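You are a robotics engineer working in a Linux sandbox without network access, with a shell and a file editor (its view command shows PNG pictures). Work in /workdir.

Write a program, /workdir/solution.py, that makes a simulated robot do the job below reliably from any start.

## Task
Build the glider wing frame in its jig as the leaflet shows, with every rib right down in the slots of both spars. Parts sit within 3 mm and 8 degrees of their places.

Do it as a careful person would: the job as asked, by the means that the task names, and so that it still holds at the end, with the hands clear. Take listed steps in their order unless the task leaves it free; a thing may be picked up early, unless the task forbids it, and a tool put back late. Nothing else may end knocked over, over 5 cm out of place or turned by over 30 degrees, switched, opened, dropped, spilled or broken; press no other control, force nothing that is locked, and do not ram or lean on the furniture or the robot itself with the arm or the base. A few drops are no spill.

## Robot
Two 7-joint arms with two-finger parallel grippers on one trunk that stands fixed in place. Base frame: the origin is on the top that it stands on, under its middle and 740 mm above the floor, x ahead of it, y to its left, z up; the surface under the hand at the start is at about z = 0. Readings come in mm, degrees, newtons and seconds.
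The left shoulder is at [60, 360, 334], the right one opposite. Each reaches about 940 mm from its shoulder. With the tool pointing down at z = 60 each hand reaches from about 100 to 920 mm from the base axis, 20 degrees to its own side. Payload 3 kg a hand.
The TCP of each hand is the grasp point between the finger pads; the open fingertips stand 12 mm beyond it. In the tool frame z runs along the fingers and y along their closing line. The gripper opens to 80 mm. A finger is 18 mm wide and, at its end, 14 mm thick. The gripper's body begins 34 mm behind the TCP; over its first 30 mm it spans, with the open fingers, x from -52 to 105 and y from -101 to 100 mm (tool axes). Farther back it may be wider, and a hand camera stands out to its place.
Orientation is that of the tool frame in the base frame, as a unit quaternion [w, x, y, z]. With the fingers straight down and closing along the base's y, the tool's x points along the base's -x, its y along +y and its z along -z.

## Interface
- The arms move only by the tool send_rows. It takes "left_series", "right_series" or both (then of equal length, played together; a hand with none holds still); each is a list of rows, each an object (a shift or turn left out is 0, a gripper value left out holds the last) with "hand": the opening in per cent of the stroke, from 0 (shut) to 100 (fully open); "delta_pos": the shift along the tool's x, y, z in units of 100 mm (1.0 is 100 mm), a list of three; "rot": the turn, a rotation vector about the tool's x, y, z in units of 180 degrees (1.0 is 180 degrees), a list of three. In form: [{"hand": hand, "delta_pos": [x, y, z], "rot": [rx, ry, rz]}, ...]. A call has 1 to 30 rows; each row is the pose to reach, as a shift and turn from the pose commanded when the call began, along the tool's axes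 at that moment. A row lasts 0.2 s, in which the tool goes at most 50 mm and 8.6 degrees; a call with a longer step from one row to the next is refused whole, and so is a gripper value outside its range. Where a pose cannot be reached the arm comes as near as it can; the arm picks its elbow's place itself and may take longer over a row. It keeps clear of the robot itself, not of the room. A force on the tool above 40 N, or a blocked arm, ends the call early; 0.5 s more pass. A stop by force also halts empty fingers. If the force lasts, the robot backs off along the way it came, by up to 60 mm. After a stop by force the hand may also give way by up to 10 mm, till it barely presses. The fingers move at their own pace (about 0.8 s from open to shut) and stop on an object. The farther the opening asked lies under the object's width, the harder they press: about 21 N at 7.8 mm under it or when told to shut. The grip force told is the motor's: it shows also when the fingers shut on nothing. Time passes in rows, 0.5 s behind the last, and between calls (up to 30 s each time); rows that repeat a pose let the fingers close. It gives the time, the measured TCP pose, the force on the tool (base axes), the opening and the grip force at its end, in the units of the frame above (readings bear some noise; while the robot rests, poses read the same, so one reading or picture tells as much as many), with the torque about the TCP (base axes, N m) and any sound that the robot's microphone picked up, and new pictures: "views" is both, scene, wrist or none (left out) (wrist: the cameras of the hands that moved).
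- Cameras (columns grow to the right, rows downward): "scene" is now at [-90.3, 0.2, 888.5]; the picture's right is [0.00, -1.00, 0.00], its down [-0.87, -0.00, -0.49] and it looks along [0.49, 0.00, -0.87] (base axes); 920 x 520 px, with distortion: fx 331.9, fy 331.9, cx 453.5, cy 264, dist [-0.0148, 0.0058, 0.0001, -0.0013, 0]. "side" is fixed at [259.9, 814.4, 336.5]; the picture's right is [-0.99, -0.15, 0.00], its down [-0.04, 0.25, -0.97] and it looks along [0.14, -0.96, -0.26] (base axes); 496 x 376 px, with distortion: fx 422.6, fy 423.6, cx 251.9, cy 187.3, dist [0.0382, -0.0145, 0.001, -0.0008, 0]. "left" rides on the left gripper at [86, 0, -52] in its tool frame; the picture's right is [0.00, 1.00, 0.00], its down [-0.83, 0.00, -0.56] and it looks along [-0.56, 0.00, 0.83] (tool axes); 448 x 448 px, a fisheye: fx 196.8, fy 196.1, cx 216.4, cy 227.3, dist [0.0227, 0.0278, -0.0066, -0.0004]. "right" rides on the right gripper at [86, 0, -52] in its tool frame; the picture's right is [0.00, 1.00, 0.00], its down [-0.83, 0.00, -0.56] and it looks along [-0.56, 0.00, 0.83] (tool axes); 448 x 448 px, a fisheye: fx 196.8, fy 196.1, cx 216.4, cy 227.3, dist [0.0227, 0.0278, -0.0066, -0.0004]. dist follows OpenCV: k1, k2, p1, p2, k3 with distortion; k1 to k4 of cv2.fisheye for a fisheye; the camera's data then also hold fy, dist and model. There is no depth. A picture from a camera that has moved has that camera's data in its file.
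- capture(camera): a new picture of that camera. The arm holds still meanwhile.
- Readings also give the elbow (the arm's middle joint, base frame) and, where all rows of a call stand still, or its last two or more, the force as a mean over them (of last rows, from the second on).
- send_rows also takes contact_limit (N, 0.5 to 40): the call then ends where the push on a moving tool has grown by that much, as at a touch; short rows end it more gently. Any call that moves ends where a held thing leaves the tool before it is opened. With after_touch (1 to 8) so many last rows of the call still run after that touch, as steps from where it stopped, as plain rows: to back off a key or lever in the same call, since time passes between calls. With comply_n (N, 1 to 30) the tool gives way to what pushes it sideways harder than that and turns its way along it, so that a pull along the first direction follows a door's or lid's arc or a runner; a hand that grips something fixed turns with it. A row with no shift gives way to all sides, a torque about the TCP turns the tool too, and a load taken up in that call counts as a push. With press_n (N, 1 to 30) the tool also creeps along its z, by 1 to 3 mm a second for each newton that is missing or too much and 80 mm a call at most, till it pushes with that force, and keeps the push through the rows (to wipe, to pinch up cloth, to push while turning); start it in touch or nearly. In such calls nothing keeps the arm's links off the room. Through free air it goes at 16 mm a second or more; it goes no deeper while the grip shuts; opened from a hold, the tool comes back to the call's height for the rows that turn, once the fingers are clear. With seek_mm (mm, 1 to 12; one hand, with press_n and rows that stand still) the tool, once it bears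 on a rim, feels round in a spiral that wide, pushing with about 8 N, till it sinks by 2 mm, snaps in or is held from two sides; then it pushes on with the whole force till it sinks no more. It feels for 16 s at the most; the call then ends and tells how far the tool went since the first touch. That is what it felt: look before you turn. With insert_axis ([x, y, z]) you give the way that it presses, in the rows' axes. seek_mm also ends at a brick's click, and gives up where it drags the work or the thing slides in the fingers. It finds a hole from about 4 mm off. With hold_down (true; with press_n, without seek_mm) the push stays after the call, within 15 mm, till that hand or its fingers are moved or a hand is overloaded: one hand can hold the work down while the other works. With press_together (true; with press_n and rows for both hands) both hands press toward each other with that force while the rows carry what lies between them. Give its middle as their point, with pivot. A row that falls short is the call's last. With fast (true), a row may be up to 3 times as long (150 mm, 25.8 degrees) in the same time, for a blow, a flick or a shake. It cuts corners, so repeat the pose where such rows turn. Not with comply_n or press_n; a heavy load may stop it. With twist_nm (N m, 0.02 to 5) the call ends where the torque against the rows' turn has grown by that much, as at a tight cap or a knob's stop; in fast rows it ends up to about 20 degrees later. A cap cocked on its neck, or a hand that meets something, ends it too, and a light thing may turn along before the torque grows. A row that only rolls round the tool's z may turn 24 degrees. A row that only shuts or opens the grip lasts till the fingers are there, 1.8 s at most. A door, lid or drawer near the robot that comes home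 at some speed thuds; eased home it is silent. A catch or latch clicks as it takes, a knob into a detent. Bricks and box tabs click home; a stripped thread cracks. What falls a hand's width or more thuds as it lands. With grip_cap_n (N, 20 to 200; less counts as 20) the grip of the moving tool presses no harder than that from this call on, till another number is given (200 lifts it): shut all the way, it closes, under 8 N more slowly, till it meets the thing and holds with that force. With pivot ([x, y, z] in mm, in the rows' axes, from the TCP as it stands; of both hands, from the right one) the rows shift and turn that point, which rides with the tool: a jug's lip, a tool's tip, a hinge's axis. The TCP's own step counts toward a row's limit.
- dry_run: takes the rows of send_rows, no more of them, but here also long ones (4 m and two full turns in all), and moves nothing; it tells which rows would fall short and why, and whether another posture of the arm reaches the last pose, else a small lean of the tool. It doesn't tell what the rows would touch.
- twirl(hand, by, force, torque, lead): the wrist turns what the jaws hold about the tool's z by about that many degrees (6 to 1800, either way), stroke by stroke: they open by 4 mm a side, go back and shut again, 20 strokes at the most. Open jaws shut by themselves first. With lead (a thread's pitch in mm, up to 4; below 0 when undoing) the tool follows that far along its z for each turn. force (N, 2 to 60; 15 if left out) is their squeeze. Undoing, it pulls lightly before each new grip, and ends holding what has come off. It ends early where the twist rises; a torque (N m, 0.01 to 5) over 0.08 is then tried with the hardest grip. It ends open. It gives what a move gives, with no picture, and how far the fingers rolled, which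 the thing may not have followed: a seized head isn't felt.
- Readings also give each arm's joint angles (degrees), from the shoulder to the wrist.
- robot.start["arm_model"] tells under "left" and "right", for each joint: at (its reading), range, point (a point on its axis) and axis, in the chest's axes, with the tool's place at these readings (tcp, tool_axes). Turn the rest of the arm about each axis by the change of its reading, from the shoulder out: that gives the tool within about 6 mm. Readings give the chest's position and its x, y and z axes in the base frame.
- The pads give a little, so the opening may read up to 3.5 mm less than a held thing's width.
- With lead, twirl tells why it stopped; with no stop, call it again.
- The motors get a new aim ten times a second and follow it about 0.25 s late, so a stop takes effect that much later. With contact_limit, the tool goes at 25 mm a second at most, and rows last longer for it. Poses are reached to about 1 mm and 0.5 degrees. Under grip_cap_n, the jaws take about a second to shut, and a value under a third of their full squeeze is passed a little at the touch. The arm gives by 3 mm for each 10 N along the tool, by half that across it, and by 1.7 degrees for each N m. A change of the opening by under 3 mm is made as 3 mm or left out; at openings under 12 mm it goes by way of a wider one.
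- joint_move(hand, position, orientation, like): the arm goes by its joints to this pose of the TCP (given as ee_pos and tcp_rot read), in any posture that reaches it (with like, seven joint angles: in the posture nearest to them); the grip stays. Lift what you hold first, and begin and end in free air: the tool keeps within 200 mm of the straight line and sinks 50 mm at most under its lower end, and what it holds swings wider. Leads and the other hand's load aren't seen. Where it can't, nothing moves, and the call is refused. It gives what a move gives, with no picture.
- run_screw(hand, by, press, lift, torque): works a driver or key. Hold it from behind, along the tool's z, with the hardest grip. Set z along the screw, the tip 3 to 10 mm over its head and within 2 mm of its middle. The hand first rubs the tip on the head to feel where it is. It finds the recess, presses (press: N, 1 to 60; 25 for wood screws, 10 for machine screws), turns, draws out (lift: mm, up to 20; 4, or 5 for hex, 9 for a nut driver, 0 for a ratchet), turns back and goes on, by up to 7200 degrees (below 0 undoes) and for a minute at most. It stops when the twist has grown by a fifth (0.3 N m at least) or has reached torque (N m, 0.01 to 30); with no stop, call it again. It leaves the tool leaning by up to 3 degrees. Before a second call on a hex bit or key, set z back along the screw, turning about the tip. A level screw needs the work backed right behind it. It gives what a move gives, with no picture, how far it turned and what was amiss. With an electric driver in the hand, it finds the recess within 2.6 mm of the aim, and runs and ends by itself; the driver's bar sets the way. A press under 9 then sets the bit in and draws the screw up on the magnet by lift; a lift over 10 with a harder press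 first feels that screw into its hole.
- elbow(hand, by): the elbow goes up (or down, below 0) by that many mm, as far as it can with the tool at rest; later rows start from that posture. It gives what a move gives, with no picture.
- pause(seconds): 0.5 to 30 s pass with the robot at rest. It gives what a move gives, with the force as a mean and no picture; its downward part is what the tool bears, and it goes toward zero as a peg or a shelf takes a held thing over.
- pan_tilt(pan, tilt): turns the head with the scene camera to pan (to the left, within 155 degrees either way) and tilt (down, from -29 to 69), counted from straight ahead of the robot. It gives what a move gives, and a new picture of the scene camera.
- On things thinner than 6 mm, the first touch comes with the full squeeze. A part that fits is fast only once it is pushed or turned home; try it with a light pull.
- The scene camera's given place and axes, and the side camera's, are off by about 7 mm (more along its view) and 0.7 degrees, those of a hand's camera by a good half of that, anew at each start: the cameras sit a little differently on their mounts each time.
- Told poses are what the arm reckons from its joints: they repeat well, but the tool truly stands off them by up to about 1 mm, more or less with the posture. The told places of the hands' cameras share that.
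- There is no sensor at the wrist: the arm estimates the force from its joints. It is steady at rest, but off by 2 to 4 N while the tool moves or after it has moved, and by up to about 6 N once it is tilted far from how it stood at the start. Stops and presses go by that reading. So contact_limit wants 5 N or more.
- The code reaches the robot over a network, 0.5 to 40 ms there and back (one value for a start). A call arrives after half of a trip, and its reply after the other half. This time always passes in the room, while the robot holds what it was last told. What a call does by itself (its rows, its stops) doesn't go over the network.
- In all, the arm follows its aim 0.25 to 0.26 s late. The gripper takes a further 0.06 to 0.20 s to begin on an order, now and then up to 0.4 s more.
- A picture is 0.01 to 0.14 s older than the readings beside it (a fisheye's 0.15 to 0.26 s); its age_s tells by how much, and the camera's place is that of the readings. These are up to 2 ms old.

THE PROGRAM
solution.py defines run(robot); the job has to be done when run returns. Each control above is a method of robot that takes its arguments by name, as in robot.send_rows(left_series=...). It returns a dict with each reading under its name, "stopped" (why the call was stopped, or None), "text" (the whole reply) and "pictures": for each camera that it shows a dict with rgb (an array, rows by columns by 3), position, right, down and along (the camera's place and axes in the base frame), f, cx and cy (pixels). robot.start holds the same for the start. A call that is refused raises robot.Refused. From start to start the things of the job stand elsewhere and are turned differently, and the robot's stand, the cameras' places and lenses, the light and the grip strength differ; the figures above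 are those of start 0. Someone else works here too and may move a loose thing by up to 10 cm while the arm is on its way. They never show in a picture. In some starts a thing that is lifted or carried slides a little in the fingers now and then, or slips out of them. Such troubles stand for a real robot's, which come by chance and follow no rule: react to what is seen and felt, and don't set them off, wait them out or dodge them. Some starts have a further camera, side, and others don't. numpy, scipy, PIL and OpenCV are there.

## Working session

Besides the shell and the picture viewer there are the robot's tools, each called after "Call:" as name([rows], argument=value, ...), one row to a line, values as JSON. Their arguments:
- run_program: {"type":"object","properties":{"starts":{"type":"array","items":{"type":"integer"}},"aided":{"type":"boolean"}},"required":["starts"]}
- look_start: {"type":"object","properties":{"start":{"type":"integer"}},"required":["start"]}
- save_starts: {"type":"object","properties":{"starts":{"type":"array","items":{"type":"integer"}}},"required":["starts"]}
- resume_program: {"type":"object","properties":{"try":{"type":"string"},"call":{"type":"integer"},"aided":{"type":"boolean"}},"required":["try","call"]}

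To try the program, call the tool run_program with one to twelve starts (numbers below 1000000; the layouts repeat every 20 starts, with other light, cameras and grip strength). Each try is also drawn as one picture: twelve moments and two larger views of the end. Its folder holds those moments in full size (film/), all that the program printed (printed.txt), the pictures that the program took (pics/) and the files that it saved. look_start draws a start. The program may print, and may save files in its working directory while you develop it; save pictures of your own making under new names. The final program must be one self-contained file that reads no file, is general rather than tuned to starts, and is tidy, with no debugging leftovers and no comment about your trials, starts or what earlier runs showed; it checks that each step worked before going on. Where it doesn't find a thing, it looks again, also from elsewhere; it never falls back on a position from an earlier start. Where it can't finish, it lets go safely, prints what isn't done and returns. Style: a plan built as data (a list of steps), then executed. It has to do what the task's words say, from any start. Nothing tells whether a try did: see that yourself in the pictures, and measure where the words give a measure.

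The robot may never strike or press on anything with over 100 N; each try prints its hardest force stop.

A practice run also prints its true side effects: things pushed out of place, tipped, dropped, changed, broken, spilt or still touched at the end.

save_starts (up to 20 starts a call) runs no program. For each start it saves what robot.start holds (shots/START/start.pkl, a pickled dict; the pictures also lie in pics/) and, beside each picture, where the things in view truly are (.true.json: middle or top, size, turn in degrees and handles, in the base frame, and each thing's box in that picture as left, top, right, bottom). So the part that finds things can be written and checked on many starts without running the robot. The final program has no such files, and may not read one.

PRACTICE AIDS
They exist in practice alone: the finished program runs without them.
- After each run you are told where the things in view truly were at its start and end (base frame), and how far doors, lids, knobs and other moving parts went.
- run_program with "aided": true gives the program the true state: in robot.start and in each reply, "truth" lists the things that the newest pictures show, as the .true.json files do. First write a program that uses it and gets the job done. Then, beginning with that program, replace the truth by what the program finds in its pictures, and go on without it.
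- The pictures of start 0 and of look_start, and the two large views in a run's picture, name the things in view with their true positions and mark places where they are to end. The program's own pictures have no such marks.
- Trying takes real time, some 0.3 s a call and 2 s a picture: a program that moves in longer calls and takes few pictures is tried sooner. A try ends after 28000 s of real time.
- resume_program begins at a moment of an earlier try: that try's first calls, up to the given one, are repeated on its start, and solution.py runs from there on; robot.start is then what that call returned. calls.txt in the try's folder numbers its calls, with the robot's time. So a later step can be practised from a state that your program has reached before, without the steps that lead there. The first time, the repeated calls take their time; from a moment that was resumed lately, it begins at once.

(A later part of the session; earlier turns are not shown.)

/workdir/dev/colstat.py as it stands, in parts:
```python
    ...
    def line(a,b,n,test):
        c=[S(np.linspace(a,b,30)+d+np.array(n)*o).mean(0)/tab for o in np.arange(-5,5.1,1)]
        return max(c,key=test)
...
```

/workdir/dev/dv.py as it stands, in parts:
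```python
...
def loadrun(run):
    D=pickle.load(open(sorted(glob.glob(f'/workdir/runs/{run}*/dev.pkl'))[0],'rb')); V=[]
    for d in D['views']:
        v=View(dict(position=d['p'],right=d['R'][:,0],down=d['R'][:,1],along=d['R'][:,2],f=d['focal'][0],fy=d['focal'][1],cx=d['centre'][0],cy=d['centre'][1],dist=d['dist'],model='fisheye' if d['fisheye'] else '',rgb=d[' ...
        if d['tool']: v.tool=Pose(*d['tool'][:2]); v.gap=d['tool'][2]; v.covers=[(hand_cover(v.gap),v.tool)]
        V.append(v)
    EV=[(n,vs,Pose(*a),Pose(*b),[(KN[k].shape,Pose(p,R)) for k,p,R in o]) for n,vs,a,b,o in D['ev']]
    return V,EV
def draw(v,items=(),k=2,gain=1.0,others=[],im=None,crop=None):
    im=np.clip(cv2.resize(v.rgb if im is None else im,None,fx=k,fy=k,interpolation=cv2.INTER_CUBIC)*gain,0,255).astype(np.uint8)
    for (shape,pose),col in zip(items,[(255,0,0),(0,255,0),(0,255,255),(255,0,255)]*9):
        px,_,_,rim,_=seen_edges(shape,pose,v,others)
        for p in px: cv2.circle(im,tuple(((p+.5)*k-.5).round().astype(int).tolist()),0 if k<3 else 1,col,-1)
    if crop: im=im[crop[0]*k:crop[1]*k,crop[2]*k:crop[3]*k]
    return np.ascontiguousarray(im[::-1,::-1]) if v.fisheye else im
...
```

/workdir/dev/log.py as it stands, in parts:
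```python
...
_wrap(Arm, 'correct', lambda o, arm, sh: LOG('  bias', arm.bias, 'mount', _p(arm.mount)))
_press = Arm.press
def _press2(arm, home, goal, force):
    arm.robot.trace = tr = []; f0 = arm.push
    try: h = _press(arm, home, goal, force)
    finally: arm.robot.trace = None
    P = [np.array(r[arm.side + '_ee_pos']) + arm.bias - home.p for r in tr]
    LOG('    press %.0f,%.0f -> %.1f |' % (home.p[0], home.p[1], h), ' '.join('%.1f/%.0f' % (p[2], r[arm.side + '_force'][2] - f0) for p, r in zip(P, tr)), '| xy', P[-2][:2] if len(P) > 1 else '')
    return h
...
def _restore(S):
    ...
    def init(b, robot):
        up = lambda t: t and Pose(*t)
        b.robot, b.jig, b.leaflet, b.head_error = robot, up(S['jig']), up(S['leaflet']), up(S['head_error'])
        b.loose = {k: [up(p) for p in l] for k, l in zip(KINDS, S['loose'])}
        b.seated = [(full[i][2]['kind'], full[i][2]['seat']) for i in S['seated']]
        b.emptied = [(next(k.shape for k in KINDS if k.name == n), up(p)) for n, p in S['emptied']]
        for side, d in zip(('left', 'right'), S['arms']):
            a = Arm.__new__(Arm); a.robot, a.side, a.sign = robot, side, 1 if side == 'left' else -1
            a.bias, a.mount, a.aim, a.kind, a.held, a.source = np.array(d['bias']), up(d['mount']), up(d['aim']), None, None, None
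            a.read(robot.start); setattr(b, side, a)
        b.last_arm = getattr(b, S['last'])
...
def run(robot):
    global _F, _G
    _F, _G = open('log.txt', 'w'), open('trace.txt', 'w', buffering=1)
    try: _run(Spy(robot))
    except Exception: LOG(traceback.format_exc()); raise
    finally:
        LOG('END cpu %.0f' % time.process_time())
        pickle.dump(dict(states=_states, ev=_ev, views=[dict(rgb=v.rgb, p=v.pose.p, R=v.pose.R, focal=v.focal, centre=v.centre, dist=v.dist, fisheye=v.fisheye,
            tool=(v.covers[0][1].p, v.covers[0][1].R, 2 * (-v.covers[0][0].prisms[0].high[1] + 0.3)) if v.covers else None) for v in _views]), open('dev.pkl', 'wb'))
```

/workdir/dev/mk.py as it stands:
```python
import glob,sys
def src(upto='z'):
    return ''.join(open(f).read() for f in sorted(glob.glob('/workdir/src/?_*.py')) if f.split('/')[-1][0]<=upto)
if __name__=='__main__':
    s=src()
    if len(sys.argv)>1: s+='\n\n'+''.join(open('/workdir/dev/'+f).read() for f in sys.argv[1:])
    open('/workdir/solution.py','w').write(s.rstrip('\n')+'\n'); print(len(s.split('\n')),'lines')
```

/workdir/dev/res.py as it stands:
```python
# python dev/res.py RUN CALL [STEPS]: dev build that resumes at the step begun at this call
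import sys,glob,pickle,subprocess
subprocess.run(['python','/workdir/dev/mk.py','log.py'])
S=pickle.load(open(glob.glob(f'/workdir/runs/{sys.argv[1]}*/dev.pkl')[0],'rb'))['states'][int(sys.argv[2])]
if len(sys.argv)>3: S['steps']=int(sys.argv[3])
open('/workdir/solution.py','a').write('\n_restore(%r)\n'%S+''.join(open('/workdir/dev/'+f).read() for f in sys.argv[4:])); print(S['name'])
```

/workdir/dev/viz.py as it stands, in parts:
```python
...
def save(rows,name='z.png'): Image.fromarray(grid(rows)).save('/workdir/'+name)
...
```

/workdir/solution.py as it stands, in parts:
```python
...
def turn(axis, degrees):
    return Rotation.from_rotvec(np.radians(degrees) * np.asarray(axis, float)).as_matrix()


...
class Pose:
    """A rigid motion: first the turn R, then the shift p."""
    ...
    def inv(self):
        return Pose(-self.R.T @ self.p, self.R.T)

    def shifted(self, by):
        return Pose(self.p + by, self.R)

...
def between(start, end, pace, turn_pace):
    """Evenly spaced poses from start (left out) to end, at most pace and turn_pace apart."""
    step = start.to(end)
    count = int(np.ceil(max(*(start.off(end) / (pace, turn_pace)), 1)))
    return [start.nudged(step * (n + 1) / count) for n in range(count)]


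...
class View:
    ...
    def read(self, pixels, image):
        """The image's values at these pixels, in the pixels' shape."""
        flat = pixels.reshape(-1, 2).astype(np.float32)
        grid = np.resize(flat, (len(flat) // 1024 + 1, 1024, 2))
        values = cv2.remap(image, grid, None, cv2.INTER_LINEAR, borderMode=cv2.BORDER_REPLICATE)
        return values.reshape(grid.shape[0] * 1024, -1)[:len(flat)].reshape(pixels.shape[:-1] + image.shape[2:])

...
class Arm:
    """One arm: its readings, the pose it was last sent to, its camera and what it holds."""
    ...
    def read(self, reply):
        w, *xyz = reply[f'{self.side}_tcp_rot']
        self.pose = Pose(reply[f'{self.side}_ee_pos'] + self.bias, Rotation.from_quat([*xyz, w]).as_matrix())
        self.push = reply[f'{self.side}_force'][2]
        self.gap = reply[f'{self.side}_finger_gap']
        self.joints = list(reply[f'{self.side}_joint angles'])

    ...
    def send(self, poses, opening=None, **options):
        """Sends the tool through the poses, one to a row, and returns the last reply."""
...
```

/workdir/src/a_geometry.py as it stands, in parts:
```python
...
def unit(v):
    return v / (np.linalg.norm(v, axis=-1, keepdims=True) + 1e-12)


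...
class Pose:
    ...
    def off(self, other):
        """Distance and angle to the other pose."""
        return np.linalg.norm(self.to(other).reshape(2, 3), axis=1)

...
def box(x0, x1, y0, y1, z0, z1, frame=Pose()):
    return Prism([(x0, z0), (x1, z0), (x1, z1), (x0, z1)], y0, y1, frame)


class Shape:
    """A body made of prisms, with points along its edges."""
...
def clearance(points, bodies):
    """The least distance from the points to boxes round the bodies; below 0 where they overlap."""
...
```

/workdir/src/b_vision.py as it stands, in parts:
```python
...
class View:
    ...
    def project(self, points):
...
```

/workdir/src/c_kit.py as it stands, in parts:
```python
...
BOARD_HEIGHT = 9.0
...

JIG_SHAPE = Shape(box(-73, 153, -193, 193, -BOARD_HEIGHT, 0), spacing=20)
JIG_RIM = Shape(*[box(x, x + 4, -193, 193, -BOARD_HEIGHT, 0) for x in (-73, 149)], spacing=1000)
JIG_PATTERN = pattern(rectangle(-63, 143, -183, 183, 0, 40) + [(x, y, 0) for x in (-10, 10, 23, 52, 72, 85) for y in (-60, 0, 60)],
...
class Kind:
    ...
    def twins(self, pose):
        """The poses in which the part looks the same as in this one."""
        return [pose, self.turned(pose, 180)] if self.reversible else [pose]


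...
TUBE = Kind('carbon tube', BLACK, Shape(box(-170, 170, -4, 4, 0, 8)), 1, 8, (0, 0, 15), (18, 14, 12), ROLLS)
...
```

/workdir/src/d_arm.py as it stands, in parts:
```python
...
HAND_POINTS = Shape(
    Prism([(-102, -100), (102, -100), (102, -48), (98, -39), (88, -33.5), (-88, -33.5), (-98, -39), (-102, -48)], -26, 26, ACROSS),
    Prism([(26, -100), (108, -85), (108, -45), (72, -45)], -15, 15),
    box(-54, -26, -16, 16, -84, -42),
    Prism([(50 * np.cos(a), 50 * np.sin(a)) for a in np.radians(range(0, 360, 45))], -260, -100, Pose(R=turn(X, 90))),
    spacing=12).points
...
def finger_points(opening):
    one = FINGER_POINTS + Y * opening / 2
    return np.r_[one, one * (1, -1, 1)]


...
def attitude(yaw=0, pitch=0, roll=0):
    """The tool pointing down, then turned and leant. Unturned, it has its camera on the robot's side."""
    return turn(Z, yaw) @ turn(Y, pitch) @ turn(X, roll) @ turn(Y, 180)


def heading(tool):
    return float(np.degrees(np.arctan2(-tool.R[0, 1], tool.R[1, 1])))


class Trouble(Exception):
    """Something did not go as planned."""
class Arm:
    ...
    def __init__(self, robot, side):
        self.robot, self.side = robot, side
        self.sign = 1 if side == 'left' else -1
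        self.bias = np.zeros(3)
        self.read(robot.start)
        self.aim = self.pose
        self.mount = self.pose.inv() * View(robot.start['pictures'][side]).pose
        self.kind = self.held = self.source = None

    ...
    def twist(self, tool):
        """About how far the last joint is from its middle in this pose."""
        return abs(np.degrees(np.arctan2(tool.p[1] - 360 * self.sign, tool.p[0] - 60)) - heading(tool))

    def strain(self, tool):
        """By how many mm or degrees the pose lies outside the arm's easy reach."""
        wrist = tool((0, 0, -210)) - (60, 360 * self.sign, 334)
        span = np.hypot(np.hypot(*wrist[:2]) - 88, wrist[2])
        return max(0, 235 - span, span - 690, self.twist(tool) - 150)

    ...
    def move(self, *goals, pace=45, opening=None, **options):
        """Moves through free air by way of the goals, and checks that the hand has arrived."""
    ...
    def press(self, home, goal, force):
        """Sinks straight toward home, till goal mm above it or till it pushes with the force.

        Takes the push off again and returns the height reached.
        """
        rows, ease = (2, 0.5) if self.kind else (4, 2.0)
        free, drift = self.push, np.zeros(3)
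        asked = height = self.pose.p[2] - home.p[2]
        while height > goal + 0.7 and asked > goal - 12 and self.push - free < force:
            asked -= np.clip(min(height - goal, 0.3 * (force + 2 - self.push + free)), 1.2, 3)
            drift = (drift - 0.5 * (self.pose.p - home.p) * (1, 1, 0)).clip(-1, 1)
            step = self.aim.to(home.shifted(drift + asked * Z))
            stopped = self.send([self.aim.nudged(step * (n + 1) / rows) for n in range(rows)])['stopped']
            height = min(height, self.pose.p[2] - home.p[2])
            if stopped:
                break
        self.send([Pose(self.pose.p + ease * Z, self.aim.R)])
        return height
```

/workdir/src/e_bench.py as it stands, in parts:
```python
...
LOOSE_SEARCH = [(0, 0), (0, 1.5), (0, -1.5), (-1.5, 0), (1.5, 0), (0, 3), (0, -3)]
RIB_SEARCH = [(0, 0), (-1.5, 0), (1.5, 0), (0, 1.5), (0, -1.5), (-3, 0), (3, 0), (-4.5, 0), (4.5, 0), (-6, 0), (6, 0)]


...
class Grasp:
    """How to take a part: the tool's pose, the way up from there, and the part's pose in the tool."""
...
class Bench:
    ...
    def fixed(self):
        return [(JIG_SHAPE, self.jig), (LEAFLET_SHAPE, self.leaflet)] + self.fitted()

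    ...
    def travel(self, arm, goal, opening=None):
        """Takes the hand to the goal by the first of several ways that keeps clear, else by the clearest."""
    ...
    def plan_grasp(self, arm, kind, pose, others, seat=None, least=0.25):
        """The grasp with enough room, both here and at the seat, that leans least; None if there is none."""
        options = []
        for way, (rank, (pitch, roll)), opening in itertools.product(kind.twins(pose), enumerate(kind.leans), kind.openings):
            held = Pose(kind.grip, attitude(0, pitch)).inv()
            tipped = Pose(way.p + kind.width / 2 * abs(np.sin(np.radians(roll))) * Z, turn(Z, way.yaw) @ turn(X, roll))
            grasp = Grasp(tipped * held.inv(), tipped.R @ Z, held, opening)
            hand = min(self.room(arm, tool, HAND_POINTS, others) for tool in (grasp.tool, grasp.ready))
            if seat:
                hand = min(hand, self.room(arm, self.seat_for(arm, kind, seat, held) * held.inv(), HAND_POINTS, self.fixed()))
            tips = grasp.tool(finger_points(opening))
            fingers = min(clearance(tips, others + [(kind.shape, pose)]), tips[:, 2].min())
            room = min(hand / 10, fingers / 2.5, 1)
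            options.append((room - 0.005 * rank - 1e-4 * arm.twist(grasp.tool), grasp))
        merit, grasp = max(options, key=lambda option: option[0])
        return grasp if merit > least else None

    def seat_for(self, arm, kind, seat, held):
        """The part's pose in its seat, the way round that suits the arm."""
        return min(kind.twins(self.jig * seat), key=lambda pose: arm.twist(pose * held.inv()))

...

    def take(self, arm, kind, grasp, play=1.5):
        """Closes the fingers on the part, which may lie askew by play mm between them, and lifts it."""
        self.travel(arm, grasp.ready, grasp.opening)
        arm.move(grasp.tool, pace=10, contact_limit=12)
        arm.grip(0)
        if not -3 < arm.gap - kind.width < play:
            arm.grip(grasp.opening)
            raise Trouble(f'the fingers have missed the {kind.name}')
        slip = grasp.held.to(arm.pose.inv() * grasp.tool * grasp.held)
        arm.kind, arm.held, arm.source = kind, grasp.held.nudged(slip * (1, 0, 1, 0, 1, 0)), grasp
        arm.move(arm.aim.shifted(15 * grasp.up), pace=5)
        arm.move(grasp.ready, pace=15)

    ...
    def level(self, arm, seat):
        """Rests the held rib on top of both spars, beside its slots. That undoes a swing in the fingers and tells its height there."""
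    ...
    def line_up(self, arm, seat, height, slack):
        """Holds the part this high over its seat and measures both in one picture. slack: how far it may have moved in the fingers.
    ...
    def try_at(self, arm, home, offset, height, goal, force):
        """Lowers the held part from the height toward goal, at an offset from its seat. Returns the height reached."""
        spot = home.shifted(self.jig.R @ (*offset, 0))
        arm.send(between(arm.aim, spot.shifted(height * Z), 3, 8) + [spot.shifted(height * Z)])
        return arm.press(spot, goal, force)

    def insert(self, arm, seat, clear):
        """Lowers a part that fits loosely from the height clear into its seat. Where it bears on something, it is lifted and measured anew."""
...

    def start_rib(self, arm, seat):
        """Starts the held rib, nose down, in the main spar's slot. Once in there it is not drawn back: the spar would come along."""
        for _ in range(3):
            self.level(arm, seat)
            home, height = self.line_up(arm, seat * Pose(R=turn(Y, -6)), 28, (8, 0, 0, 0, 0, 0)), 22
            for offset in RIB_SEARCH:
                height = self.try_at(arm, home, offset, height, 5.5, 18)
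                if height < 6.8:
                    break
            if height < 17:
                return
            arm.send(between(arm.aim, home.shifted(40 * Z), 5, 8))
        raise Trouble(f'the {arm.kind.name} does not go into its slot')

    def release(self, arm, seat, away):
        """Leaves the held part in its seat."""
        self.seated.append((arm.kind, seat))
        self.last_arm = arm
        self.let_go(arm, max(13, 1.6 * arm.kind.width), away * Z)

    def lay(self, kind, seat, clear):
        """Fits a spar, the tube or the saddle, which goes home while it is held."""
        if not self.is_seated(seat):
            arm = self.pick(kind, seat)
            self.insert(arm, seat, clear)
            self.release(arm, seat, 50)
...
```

```bash
cd /workdir && cat $(ls -d runs/* | tail -1)/log.txt
```

```text
dx,dy,pitch -2 0 -6 at [ 0.3  0.8 21.7]
  down 20.2/-1(0,0) 19.0/1(1,-0) 18.1/4(1,0) 17.4/6(1,1) 16.4/5(1,-0) 15.3/8(1,1) 15.2/10(2,1) 14.1/10(-0,3) 13.4/13(0,3) 11.6/15(0,4) 9.6/11(1,4) 9.2/14(1,2) 9.1/18(0,6) 8.8/20(-0,5) 8.6/24(-1,7) 8.4/27(-2,8) xy [ 1.6 -0.3]
   [('main', [256.0, -56.0, 19.0], 4), ('rear', [317.0, -55.0, 16.0], 0), ('wing', [295.0, -86.0, 25.0], 0), ('wing', [289.0, -146.0, 36.0], 6), ('wing', [295.0, -26.0, 25.0], 0)]
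  up 10.2/-1 12.8/-2 15.2/-1 18.2/-2 20.8/-0 23.4/-0 25.6/-1 [('main', [255.0, -55.0, 33.0], 5), ('rear', [317.0, -55.0, 16.0], 0), ('wing', [295.0, -85.0, 39.0], 2), ('wing', [288.0, -145.0, 53.0], 6), ('wing', [295.0, -26.0, 37.0], 2)]
dx,dy,pitch -2 0 -6 at [ 0.   0.5 21.5]
  down 20.0/-1(1,-0) 18.2/-1(1,-0) 17.2/1(1,-0) 16.1/2(2,-0) 13.8/1(5,-0) 12.8/1(4,-0) 11.0/1(4,-1) 9.9/1(4,-1) 8.6/4(4,-1) 8.5/6(4,-0) 8.3/11(3,1) 8.2/14(2,3) 8.2/16(2,2) 8.1/21(1,3) 8.0/23(0,4) 7.9/28(-0,6) xy [ 1.8 -0.4]
   [('main', [256.0, -56.0, 19.0], 5), ('rear', [317.0, -55.0, 16.0], 0), ('wing', [295.0, -85.0, 25.0], 0), ('wing', [289.0, -146.0, 36.0], 6), ('wing', [295.0, -25.0, 25.0], 0)]
  up 9.0/-1 12.2/-1 14.0/-1 17.9/-1 20.2/-1 22.0/-1 25.7/-1 [('main', [255.0, -55.0, 31.0], 6), ('rear', [317.0, -55.0, 16.0], 3), ('wing', [294.0, -85.0, 38.0], 3), ('wing', [288.0, -145.0, 53.0], 6), ('wing', [295.0, -25.0, 35.0], 3)]
dx,dy,pitch 0 0 -6 at [ 0.7  0.4 21.3]
  down 20.0/-1(-0,0) 18.0/-0(1,-0) 16.9/-0(1,0) 15.3/-1(0,-1) 14.0/1(0,-0) 12.5/0(0,-0) 10.3/2(-1,-1) 9.1/1(-0,-1) 8.5/2(-1,-0) 8.4/6(-1,1) 8.3/9(-2,2) 8.1/13(-2,4) 7.0/14(-2,2) 5.8/8(-2,0) xy [ 0.7 -0.2]
   [('main', [256.0, -56.0, 19.0], 4), ('rear', [317.0, -55.0, 16.0], 2), ('wing', [295.0, -85.0, 27.0], 1), ('wing', [290.0, -146.0, 32.0], 6), ('wing', [295.0, -25.0, 25.0], 0)]
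  up 7.6/-0 10.2/-0 13.1/1 15.2/-1 18.4/-1 20.5/-1 23.4/-1 25.7/-1 [('main', [256.0, -56.0, 36.0], 4), ('rear', [317.0, -56.0, 22.0], 7), ('wing', [296.0, -86.0, 37.0], 8), ('wing', [290.0, -145.0, 53.0], 6), ('wing', [295.0, -25.0, 41.0], 2)]
```

```bash
cd /workdir && cat > dev/xp.py <<'E'
# python dev/xp.py BODYFILE
import sys; sys.path.insert(0,'/workdir/dev'); import mk,textwrap
open('/workdir/solution.py','w').write(mk.src('d')+'''
np.set_printoptions(suppress=True, precision=1, linewidth=220)
def run(robot):
    arm=Arm.__new__(Arm); arm.robot,arm.side,arm.sign,arm.bias,arm.kind=robot,'left',1,np.zeros(3),None
    arm.read(robot.start); arm.aim=arm.pose
    home=Pose((256.2,-145.8,39.2),Rotation.from_euler('xyz',(0,7.8,-0.3),degrees=True).as_matrix()@turn(Y,180))
    notch=Pose((255.9,-145.8,9))
    F=open('log.txt','w',buffering=1); S={}
    def H(pitch): return notch*Pose(R=turn(Y,pitch+6))*notch.inv()*home
    def go(dx,dy,z,pitch,pace=3):
        t=H(pitch).shifted((dx,dy,z)); P=between(arm.aim,t,pace,3); r=arm.send(P+[t]*(len(P)<2)); d=arm.pose.p-H(pitch).p
        f=np.array(r['left_force'])-S.get('f0',0); S['f']=np.array(r['left_force']); return d,f
    def zero(): S['f0']=S['f']
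    def say(*a): print(*a,file=F)
    def fmt(d,f): return '(%.1f,%.1f,%.1f|%.0f,%.0f,%.0f)'%(*d,*f)
    def down(dx,dy,z,pitch,goal,force,step=1.5):
        out=[]
        while z>goal-12:
            z-=step; d,f=go(dx,dy,z,pitch); out.append('%.1f/%.0f(%.0f,%.0f)'%(d[2],f[2],f[0],f[1]))
            if f[2]>force or d[2]<goal: break
        say('  down',' '.join(out),'xy',d[:2]); return d[2]
    def tr():
        r=arm.send([arm.aim],views='both'); say('  ',[(t['name'][:4],t['centre'],t['tilt']) for t in r['truth'] if ('spar' in t['name'] or 'rib' in t['name']) and abs(t['centre'][1]+90)<80])
'''+textwrap.indent(open(sys.argv[1]).read(),'    '))
E
cat > /tmp/b.py <<'E'
go(-1,12,23,-6); say(fmt(*go(-1,12,21.5,-6))); zero()
z=down(-1,12,21.5,-6,6,10); tr()
say('ease',fmt(*go(-1,12,z+1,-6)))
say('slide',' '.join(fmt(*go(-1,y,z+1,-6)) for y in np.arange(10.5,-0.1,-1.5))); tr()
z=down(-1,0,z+1,-6,5,22); tr()
E
python dev/xp.py /tmp/b.py
```

```text
(no output)
```

Call:
resume_program(try="038_start19", call=226, aided=true)

```text
start 19: the program ran to its end; ended at 364 s after 33 calls; force stops 0; side effects: wg rib white0 is still touched; picture: runs/040_start19/film.png
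truly, at the start (base frame, mm): main spar middle [521.0, -55.0, 20.0], turned -90.0 degrees; rear spar middle [485.0, -55.0, 17.0], turned -90.0 degrees; wing rib middle [367.0, 290.0, 22.0], turned -90.0 degrees; wing rib middle [375.0, 245.0, 24.0], turned -90.0 degrees; wing rib middle [371.0, 200.0, 23.0], turned -90.0 degrees; wing rib middle [371.0, -310.0, 23.0], turned -90.0 degrees; wing rib middle [367.0, -355.0, 22.0], turned -90.0 degrees; wing rib middle [375.0, -400.0, 24.0], turned -90.0 degrees; carbon tube middle [449.0, -55.0, 14.0], turned -90.0 degrees; servo saddle middle [625.0, -228.0, 20.0], turned 13.0 degrees; leaflet middle [647.0, 44.0, 133.0], turned -90.0 degrees; balsa carton middle [500.0, 420.0, 30.0], turned 0.0 degrees; film carton middle [500.0, -530.0, 30.0], turned -180.0 degrees
truly, at the end (base frame, mm): main spar middle [255.0, -56.0, 19.0], turned -90.0 degrees; rear spar middle [317.0, -56.0, 16.0], turned -90.0 degrees; wing rib middle [367.0, 290.0, 22.0], turned -90.0 degrees; wing rib middle [295.0, -86.0, 25.0], turned -90.0 degrees; wing rib middle [289.0, -146.0, 33.0], turned -90.0 degrees; wing rib middle [371.0, -310.0, 23.0], turned -90.0 degrees; wing rib middle [367.0, -355.0, 22.0], turned -90.0 degrees; wing rib middle [295.0, -26.0, 25.0], turned -90.0 degrees; carbon tube middle [449.0, -55.0, 14.0], turned -90.0 degrees; servo saddle middle [625.0, -228.0, 20.0], turned 13.0 degrees; film carton middle [500.0, -530.0, 30.0], turned -180.0 degrees; leaflet middle [647.0, 44.0, 133.0], turned -90.0 degrees
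```

```bash
cd /workdir && cat $(ls -d runs/* | tail -1)/log.txt
```

```text
(-0.5,12.5,21.6|0,-1,1)
  down 20.1/-0(-0,1) 18.9/0(0,0) 18.2/3(-0,2) 18.1/4(1,2) 16.7/6(2,2) 16.5/8(1,0) 15.6/10(1,1) 14.8/11(1,2) xy [ 0.  11.7]
   [('main', [255.0, -56.0, 19.0], 0), ('rear', [317.0, -55.0, 16.0], 0), ('wing', [295.0, -86.0, 25.0], 1), ('wing', [289.0, -134.0, 42.0], 6), ('wing', [295.0, -26.0, 25.0], 0)]
ease (-0.5,12.6,15.6|0,-0,-1)
slide (-0.5,11.5,15.7|0,3,0) (-0.5,11.2,15.6|1,6,1) (-0.5,11.0,15.5|2,8,2) (-0.5,9.4,15.1|1,10,1) (-0.6,8.3,14.9|2,11,0) (-0.4,6.7,15.0|1,11,0) (-0.5,5.4,14.7|0,11,0) (-0.6,4.2,14.9|0,12,0)
   [('main', [255.0, -56.0, 20.0], 2), ('rear', [317.0, -55.0, 16.0], 0), ('wing', [295.0, -86.0, 26.0], 2), ('wing', [289.0, -141.0, 42.0], 6), ('wing', [294.0, -26.0, 26.0], 2)]
  down 14.7/2(-1,10) 14.4/4(-1,10) 13.4/8(-1,8) 12.9/9(-2,8) 11.7/9(-2,4) 11.4/11(-0,5) 9.1/10(0,1) 8.6/13(0,2) 8.0/13(0,3) 5.6/11(0,3) 4.9/14(-0,4) xy [-0.3 -0.1]
   [('main', [255.0, -56.0, 19.0], 1), ('rear', [317.0, -56.0, 16.0], 0), ('wing', [295.0, -86.0, 25.0], 0), ('wing', [289.0, -146.0, 33.0], 6), ('wing', [295.0, -26.0, 25.0], 0)]
```

```bash
cd /workdir && awk '/STEP carbon tube/{p=1} p' runs/038_start1/log.txt | grep "grasp\|refine" | cut -c1-150 | head -12; awk '$1>=646 && $1<=650' runs/038_start1/trace.txt | cut -c1-220; grep -n "lines\|bias" runs/038_start1/log.txt | cut -c1-170
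```

```text
 848.2     refine carbon tube v [36] [427.7 -62.6   4.3][ -0.   -0.  -89.9] step [ 0.03  0.18  0.26 -0.02 -0.   -0.05] share 0.69
 848.2     refine carbon tube v [36] [430.1 -68.1  -0.4][ 0.   0.  90.2] step [-0.18  0.19  0.34  0.01  0.01 -0.03] share 0.92
 848.2     refine carbon tube v [36] [ 430.4 -162.7   -0.5][ 0.   0.  90.2] step [-0.   -0.07 -0.06  0.01  0.   -0.  ] share 0.70
 848.2     grasp ('[430.1 -68.1  14.6][  0.   -0.  -89.8]', 12)
 853.8     refine carbon tube v [37] [429.6 -68.1  -0.4][ 0.  -0.  90.1] step [ 0.01  0.02 -0.    0.   -0.01  0.05] share 0.90
 853.8     grasp ('[429.6 -68.1  14.6][  0.   -0.  -89.9]', 12)
 869.2     refine carbon tube v [38] [426.8 -60.3   5.7][ -0.    0.  -89.8] step [-0.02  0.29  0.07 -0.02  0.   -0.1 ] share 0.66
 869.2     refine carbon tube v [38] [430.1 -67.9  -0.8][ 0.  -0.  90.2] step [ 0.09  0.14  0.33  0.01 -0.    0.02] share 0.76
 869.2     refine carbon tube v [38] [425.6  37.5   7.2][ 0.  -0.  90.3] step [ 0.26 -0.41  0.18  0.03 -0.   -0.1 ] share 0.49
 869.2     grasp ('[430.1 -67.9  14.2][  0.   -0.  -89.8]', 12)
 874.8     refine carbon tube v [39] [429.5 -67.9  -0.8][ 0.   0.  90.2] step [-0.    0.15  0.    0.    0.01 -0.02] share 0.82
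 874.8     grasp ('[429.5 -67.9  14.2][  0.   -0.  -89.8]', 12)
646 left 852.8 [430.1, -68.2, 59.9] [0.003, 0.708, 0.706, 0.0] elbow [300.0, 278.0, 539.0] [6.5, 39.2, 41.1, 120.3, -44.4, 36.4, -11.5] [0.2, -0.4, 1.4] 11.8
647 left 853.8 [430.5, -67.8, 59.6] [0.002, 0.707, 0.708, 0.0] elbow [300.0, 278.0, 539.0] [6.5, 39.2, 41.0, 120.4, -44.4, 36.3, -11.4] [0.6, -0.7, 1.4] 11.8
648 left 854.8 [430.5, -67.9, 59.6] [0.002, 0.707, 0.708, 0.0] elbow [300.0, 278.0, 539.0] [6.5, 39.2, 41.0, 120.4, -44.4, 36.3, -11.4] [0.6, -0.8, 1.5] 11.8
649 left 857.2 [429.4, -67.7, 20.9] [-0.003, 0.707, 0.708, 0.0] elbow [313.9, 265.0, 515.9] [9.9, 43.8, 36.7, 118.2, -47.5, 34.1, -9.4] [0.9, 0.6, 2.2] 11.8
650 left 859.2 [430.1, -67.9, 56.5] [-0.003, 0.707, 0.708, 0.0] elbow [300.8, 276.0, 538.0] [7.3, 39.5, 40.3, 120.0, -43.8, 36.6, -11.7] [2.8, 0.8, -1.9] 11.8
2:   1.1     lines v [0] [243.6 -47.5   9. ][-0.  -0.  -0.2] step [ 0.57  0.51  0.   -0.   -0.   -0.16] share 0.99
7:  20.1     lines v [1, 2, 3, 4] [254.5 -55.1   9. ][ 0.   0.  -0.1] step [-1.08 -0.05  0.03  0.    0.   -0.91] share 0.99
8:  20.1   bias [ 0.    0.   -0.03] mount [ 86.5   1.6 -46.6][-34.3  -0.2  90.3]
10:  39.7     lines v [5, 6, 7, 8] [255.3 -54.4   8.9][ 0.  -0.  -0.7] step [ 0.8  -0.84 -0.13  0.   -0.   -0.65] share 1.00
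11:  39.7   bias [-0.8  -0.66  0.13] mount [ 83.2  -1.  -52. ][-34.6  -0.2  90.4]
13:  46.5     lines v [9] [244.4 -46.1   9. ][-0.  -0.  -0.1] step [ 1.44 -1.08  0.   -0.   -0.   -0.14] share 0.99
14:  46.5     lines v [9] [254.5 -55.1   9. ][ 0.   0.  -0.1] step [ 0. -0.  0.  0.  0.  0.] share 1.00
```

```bash
cd /workdir/dev && cat > t14.py <<'E'
from dv import *
V,EV=loadrun('038_start1')
tube=Pose((429.6,-68.1,-0.4),turn(Z,90.1)); jig=Pose((254.5,-55.1,9),turn(Z,-0.1))
J=Shape(box(-73, 153, -193, 193, -BOARD_HEIGHT, 0), spacing=4)
v=V[37]
F=Shape(*[box(-9,9,*sorted((s*v.gap/2,s*(v.gap/2+14))),-4,12) for s in(-1,1)],spacing=1.5); v.covers=[]
a=draw(v,[(TUBE.shape,tube),(J,jig),(F,v.tool)],k=5,gain=1.6,crop=(130,360,140,300))
b=draw(V[36],[(TUBE.shape,tube),(J,jig)],k=5,gain=1.6,crop=(130,360,140,300))
save([[a,b]])
E
python t14.py
```

```text
(no output)
```

View /workdir/z.png

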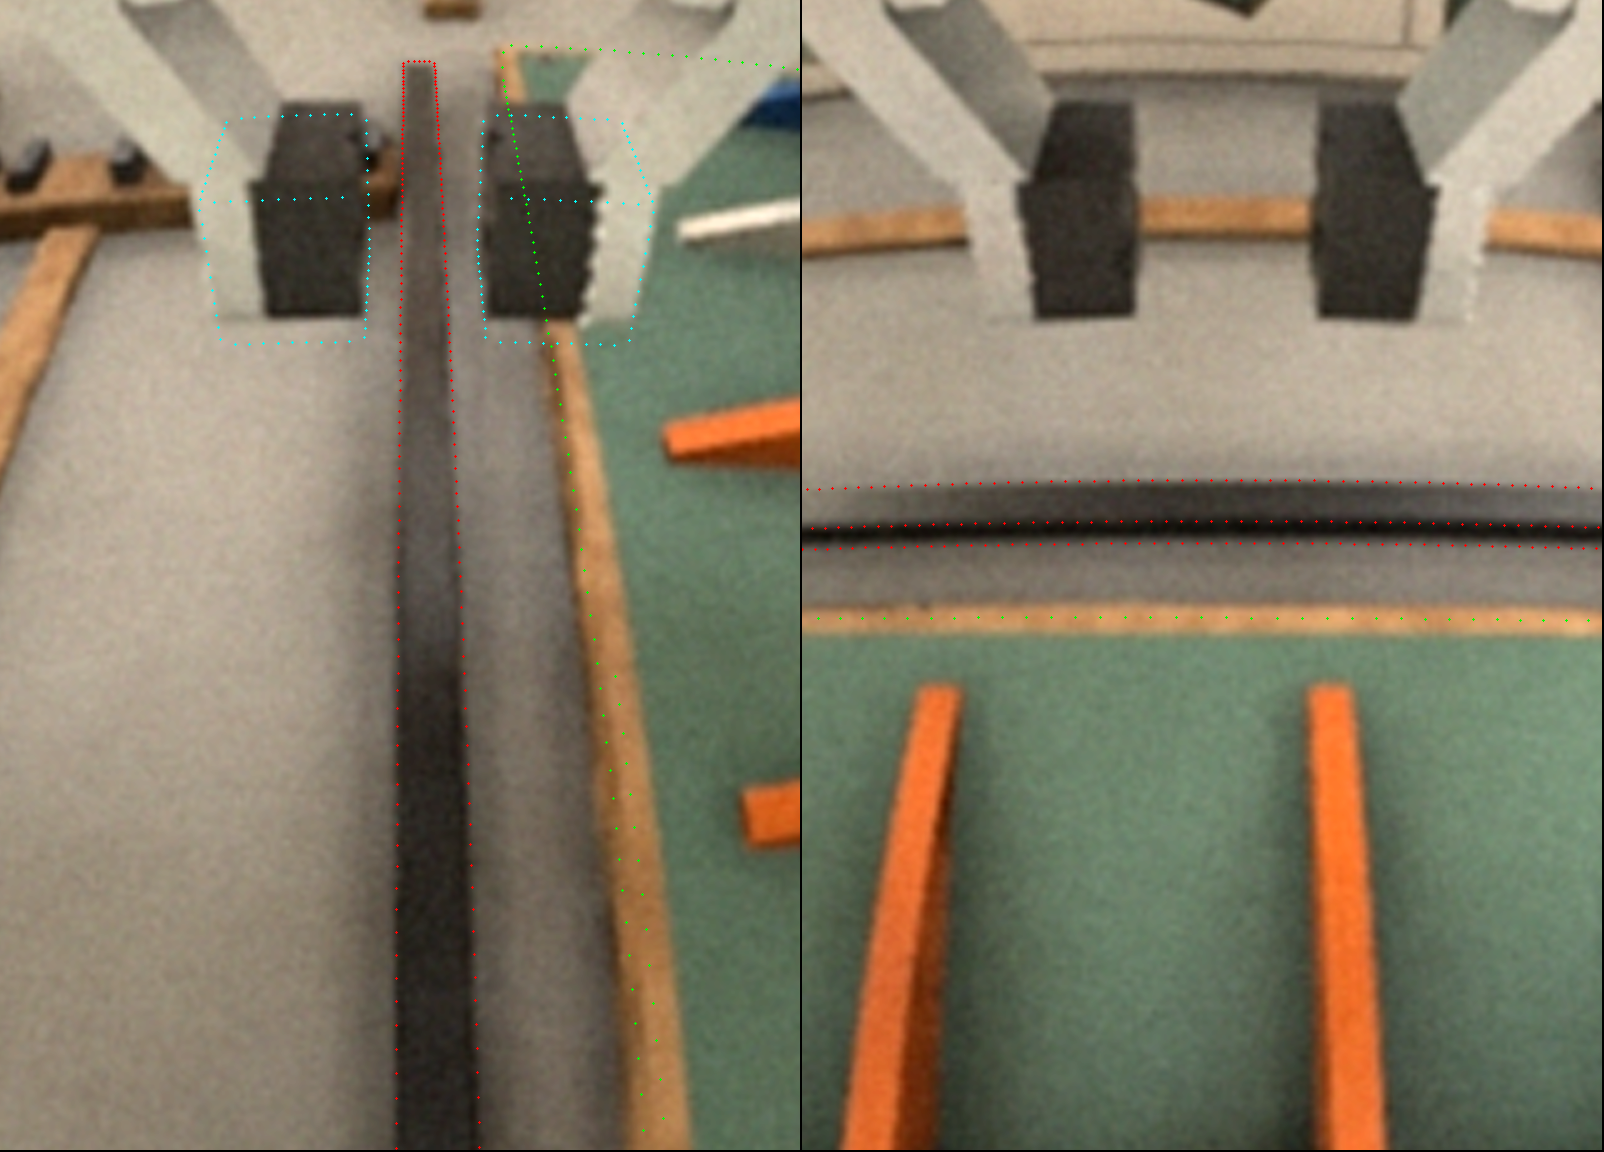

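```bash
cd /workdir/dev && cat > t14.py <<'E'
from dv import *
V,EV=loadrun('038_start1')
def ortho(v,z,x0,x1,y0,y1,k=8):
    xs=np.arange(x1,x0,-1/k); ys=np.arange(y1,y0,-1/k)
    G=np.stack(np.meshgrid(xs,ys,[z],indexing='ij'),-1)[:,:,0]
    im=cv2.remap(v.rgb,v.project(G).astype(np.float32),None,cv2.INTER_CUBIC)
    im=np.clip(im*1.7,0,255).astype(np.uint8)
    for x in range(int(x0)+5,int(x1),5):
        r=int((x1-x)*k); cv2.line(im,(0,r),(12,r),(255,0,0),1); cv2.putText(im,str(x),(14,r+4),0,.4,(255,0,0))
    return im
save([[ortho(V[i],z,400,460,y-30,y+30) for i,z,y in ((37,10,65),(37,8,65),(36,10,65))],[ortho(V[i],z,400,460,y-30,y+30) for i,z,y in ((37,9,-20),(36,9,-60),(36,10,-175))]])
E
python t14.py
```

```text
(no output)
```

View /workdir/z.png

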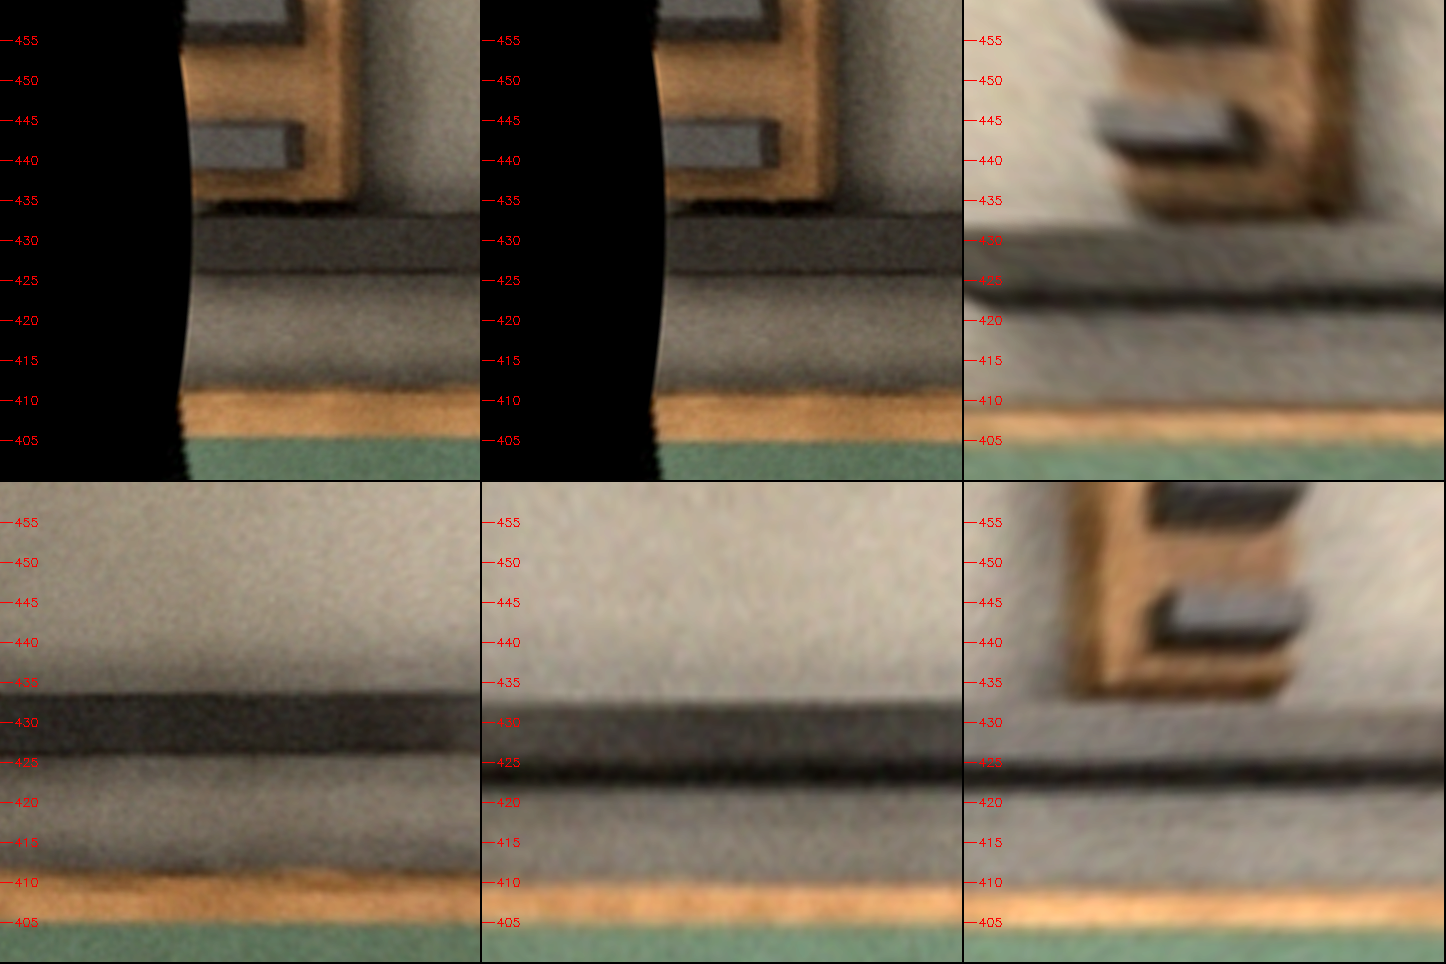

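```bash
cd /workdir && python - <<'E'
def edit(f,*pairs):
    s=open(f).read()
    for a,b in pairs:
        assert s.count(a)==1,(f,s.count(a),a)
        s=s.replace(a,b)
    open(f,'w').write(s)
edit('src/c_kit.py',
("JIG_SHAPE = Shape(box(-73, 153, -193, 193,","JIG_SHAPE = Shape(box(-75, 155, -195, 195,"),
("box(x, x + 4, -193, 193, -BOARD_HEIGHT, 0) for x in (-73, 149)","box(x, x + 5, -195, 195, -BOARD_HEIGHT, 0) for x in (-75, 150)"))
s=open('src/e_bench.py').read()
i=s.index("    def start_rib("); j=s.index("    def release(")
s=s[:i]+'''    def start_rib(self, arm, seat):
        """Pushes the held rib, nose down, onto the main spar. Its notch grips the spar, so from then on it is not drawn back."""
        for along in (0, -1.5, 1.5):
            self.level(arm, seat)
            home = self.line_up(arm, seat * Pose(R=turn(Y, -6)), 28, (8, 0, 0, 0, 0, 0))
            height = self.try_at(arm, home, (along, 0), 22, RIB_STARTED - 1.3, 22)
            if height < 14:
                return self.find_slot(arm, Pose((arm.pose.p[0], *home.p[1:]), home.R), height)
            arm.send(between(arm.aim, home.shifted(40 * Z), 5, 8))
        raise Trouble(f'the {arm.kind.name} does not go onto the main spar')

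    def find_slot(self, arm, home, height):
        """Works a rib that bears on the rim of its slot along the spar, each way in turn, till it sinks in."""
        def slid():
            return (arm.pose.p - home.p) @ self.jig.R @ Y

        before = np.inf
        for way in (-arm.sign, arm.sign, -arm.sign):
            pull = 1.3
            while height > RIB_STARTED and way * slid() < 3.5 and pull < 12:
                sinking = height < before - 0.7
                pull += 0 if sinking else 1.2
                before, height = height, self.try_at(arm, home, (0, slid() if sinking else way * pull), height, RIB_STARTED - 1.3, 22)

'''+s[j:]
open('src/e_bench.py','w').write(s)
edit('src/e_bench.py',
("RIB_SEARCH = [(0, 0), (-1.5, 0), (1.5, 0), (0, 1.5), (0, -1.5), (-3, 0), (3, 0), (-4.5, 0), (4.5, 0), (-6, 0), (6, 0)]\n","RIB_STARTED = 6.8   # no higher than this over its seat, a rib is in the main spar's slot\n"),
("for way in (-arm.sign, arm.sign, -arm.sign):","for way in (arm.sign, -arm.sign, arm.sign):"),
("""        for way, (rank, (pitch, roll)), opening in itertools.product(kind.twins(pose), enumerate(kind.leans), kind.openings):
            held = Pose(kind.grip, attitude(0, pitch)).inv()
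            tipped = Pose(way.p + kind.width / 2 * abs(np.sin(np.radians(roll))) * Z, turn(Z, way.yaw) @ turn(X, roll))
            grasp = Grasp(tipped * held.inv(), tipped.R @ Z, held, opening)
            hand = min(self.room(arm, tool, HAND_POINTS, others) for tool in (grasp.tool, grasp.ready))
            if seat:
                hand = min(hand, self.room(arm, self.seat_for(arm, kind, seat, held) * held.inv(), HAND_POINTS, self.fixed()))
            tips = grasp.tool(finger_points(opening))
            fingers = min(clearance(tips, others + [(kind.shape, pose)]), tips[:, 2].min())
            room = min(hand / 10, fingers / 2.5, 1)
            options.append((room - 0.005 * rank - 1e-4 * arm.twist(grasp.tool), grasp))
""","""        for way, (rank, (pitch, roll)) in itertools.product(kind.twins(pose), enumerate(kind.leans)):
            held = Pose(kind.grip, attitude(0, pitch)).inv()
            tipped = Pose(way.p + kind.width / 2 * abs(np.sin(np.radians(roll))) * Z, turn(Z, way.yaw) @ turn(X, roll))
            tool, up = tipped * held.inv(), tipped.R @ Z
            hand = min(self.room(arm, at, HAND_POINTS, others) for at in (tool, tool.shifted(45 * up)))
            if seat:
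                hand = min(hand, self.room(arm, self.seat_for(arm, kind, seat, held) * held.inv(), HAND_POINTS, self.fixed()))
            for opening, aside in itertools.product(kind.openings, (0, 1, -1)):
                grasp = Grasp(tool * Pose(aside * Y), up, held, opening)
                tips = grasp.tool(finger_points(opening))
                fingers = min(clearance(tips, others + [(kind.shape, pose)]), tips[:, 2].min())
                options.append((min(hand / 10, fingers / 2.5, 1) - 0.005 * rank - 0.05 * abs(aside) - 1e-4 * arm.twist(tool), grasp))
"""),
("""    def take(self, arm, kind, grasp, play=1.5):
        \"\"\"Closes the fingers on the part, which may lie askew by play mm between them, and lifts it.\"\"\"
        self.travel(arm, grasp.ready, grasp.opening)
        arm.move(grasp.tool, pace=10, contact_limit=12)
""","""    def straddle(self, arm, kind, grasp):
        \"\"\"Lowers the open fingers round the part. Where a tip catches at a narrow gap, it tries a little to either side.\"\"\"
        self.travel(arm, grasp.ready, grasp.opening)
        for aside in (0, 1, -1, 2, -2):
            tool = grasp.tool * Pose(aside * Y)
            near = tool.shifted(15 * grasp.up)
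            arm.send(between(arm.aim, near, 10, 8) + between(near, tool, 5, 8), contact_limit=12)
            short = arm.pose.off(tool)[0]
            if short < 3:
                return
            if short > 10:
                break
        raise Trouble(f'the fingers meet something at the {kind.name}')

    def take(self, arm, kind, grasp, play=1.5):
        \"\"\"Closes the fingers on the part, which may lie askew by play mm between them, and lifts it.\"\"\"
        self.straddle(arm, kind, grasp)
"""))
edit('src/d_arm.py',
("""        self.bias = np.zeros(3)
""","""        self.shoulder, self.bias = np.array([60, 360 * self.sign, 334]), np.zeros(3)
"""),
("""        return abs(np.degrees(np.arctan2(tool.p[1] - 360 * self.sign, tool.p[0] - 60)) - heading(tool))
""","""        x, y, _ = tool.p - self.shoulder
        return abs(np.degrees(np.arctan2(y, x)) - heading(tool))
"""),
("tool((0, 0, -210)) - (60, 360 * self.sign, 334)","tool((0, 0, -210)) - self.shoulder"),
("""        Takes the push off again and returns the height reached.
""","""        Under a push the arm gives outward from its shoulder, so the aim leans against that.
        Takes the push off again and returns the height reached.
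"""),
("""        free, drift = self.push, np.zeros(3)
""","""        free, drift, outward = self.push, np.zeros(3), unit((home.p - self.shoulder) * (1, 1, 0))
"""),
("home.shifted(drift + asked * Z))","home.shifted(drift - 0.12 * max(self.push - free, 0) * outward + asked * Z))"),
("        self.send([Pose(self.pose.p + ease * Z, self.aim.R)])\n","        self.send(between(self.aim, Pose(self.pose.p + ease * Z, self.aim.R), 3, 8))\n"))
edit('dev/log.py',
("a.robot, a.side, a.sign = robot, side, 1 if side == 'left' else -1","a.robot, a.side, a.sign = robot, side, 1 if side == 'left' else -1; a.shoulder = np.array([60, 360 * a.sign, 334])"),
("    arm.robot.trace = tr = []; f0 = arm.push\n    try: h = _press(arm, home, goal, force)\n    finally: arm.robot.trace = None\n",
"""    arm.robot.trace = tr = []; f0 = arm.push; rows = []; send = arm.send
    def spy(poses, *a, **k):
        r = send(poses, *a, **k); rows.append((arm.pose.p, poses[-1].p, r[arm.side + '_force'])); return r
    arm.send = spy
    try: h = _press(arm, home, goal, force)
    finally: arm.robot.trace = None; del arm.send
    _presses.append((arm.side, arm.kind and arm.kind.name, home.p, np.array(rows)))
"""),
("_press = Arm.press\n","_press = Arm.press; _presses = []\n"),
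("dict(states=_states,","dict(presses=_presses, states=_states,"))
E
sed -n '/def try_at/,/def release/p' src/e_bench.py; python dev/res.py 038_start19 203 2
```

```text
    def try_at(self, arm, home, offset, height, goal, force):
        """Lowers the held part from the height toward goal, at an offset from its seat. Returns the height reached."""
        spot = home.shifted(self.jig.R @ (*offset, 0))
        arm.send(between(arm.aim, spot.shifted(height * Z), 3, 8) + [spot.shifted(height * Z)])
        return arm.press(spot, goal, force)

    def insert(self, arm, seat, clear):
        """Lowers a part that fits loosely from the height clear into its seat. Where it bears on something, it is lifted and measured anew."""
        for offset in LOOSE_SEARCH:
            home = self.line_up(arm, seat, clear + 8, (9, 0, 8, 0, 12 if arm.kind is SADDLE else 6, 0))
            if self.try_at(arm, home, offset, clear + 2, -5, 11) < clear / 3:
                return
            arm.send(between(arm.aim, arm.aim.shifted((home.p[2] + clear + 15 - arm.aim.p[2]) * Z), 5, 8))
        raise Trouble(f'the {arm.kind.name} does not go into its seat')

    def start_rib(self, arm, seat):
        """Pushes the held rib, nose down, onto the main spar. Its notch grips the spar, so from then on it is not drawn back."""
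        for along in (0, -1.5, 1.5):
            self.level(arm, seat)
            home = self.line_up(arm, seat * Pose(R=turn(Y, -6)), 28, (8, 0, 0, 0, 0, 0))
            height = self.try_at(arm, home, (along, 0), 22, RIB_STARTED - 1.3, 22)
            if height < 14:
                return self.find_slot(arm, Pose((arm.pose.p[0], *home.p[1:]), home.R), height)
            arm.send(between(arm.aim, home.shifted(40 * Z), 5, 8))
        raise Trouble(f'the {arm.kind.name} does not go onto the main spar')

    def find_slot(self, arm, home, height):
        """Works a rib that bears on the rim of its slot along the spar, each way in turn, till it sinks in."""
        def slid():
            return (arm.pose.p - home.p) @ self.jig.R @ Y

        before = np.inf
        for way in (arm.sign, -arm.sign, arm.sign):
            pull = 1.3
            while height > RIB_STARTED and way * slid() < 3.5 and pull < 12:
                sinking = height < before - 0.7
                pull += 0 if sinking else 1.2
                before, height = height, self.try_at(arm, home, (0, slid() if sinking else way * pull), height, RIB_STARTED - 1.3, 22)

    def release(self, arm, seat, away):
1375 lines
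right white rib into both spars
```

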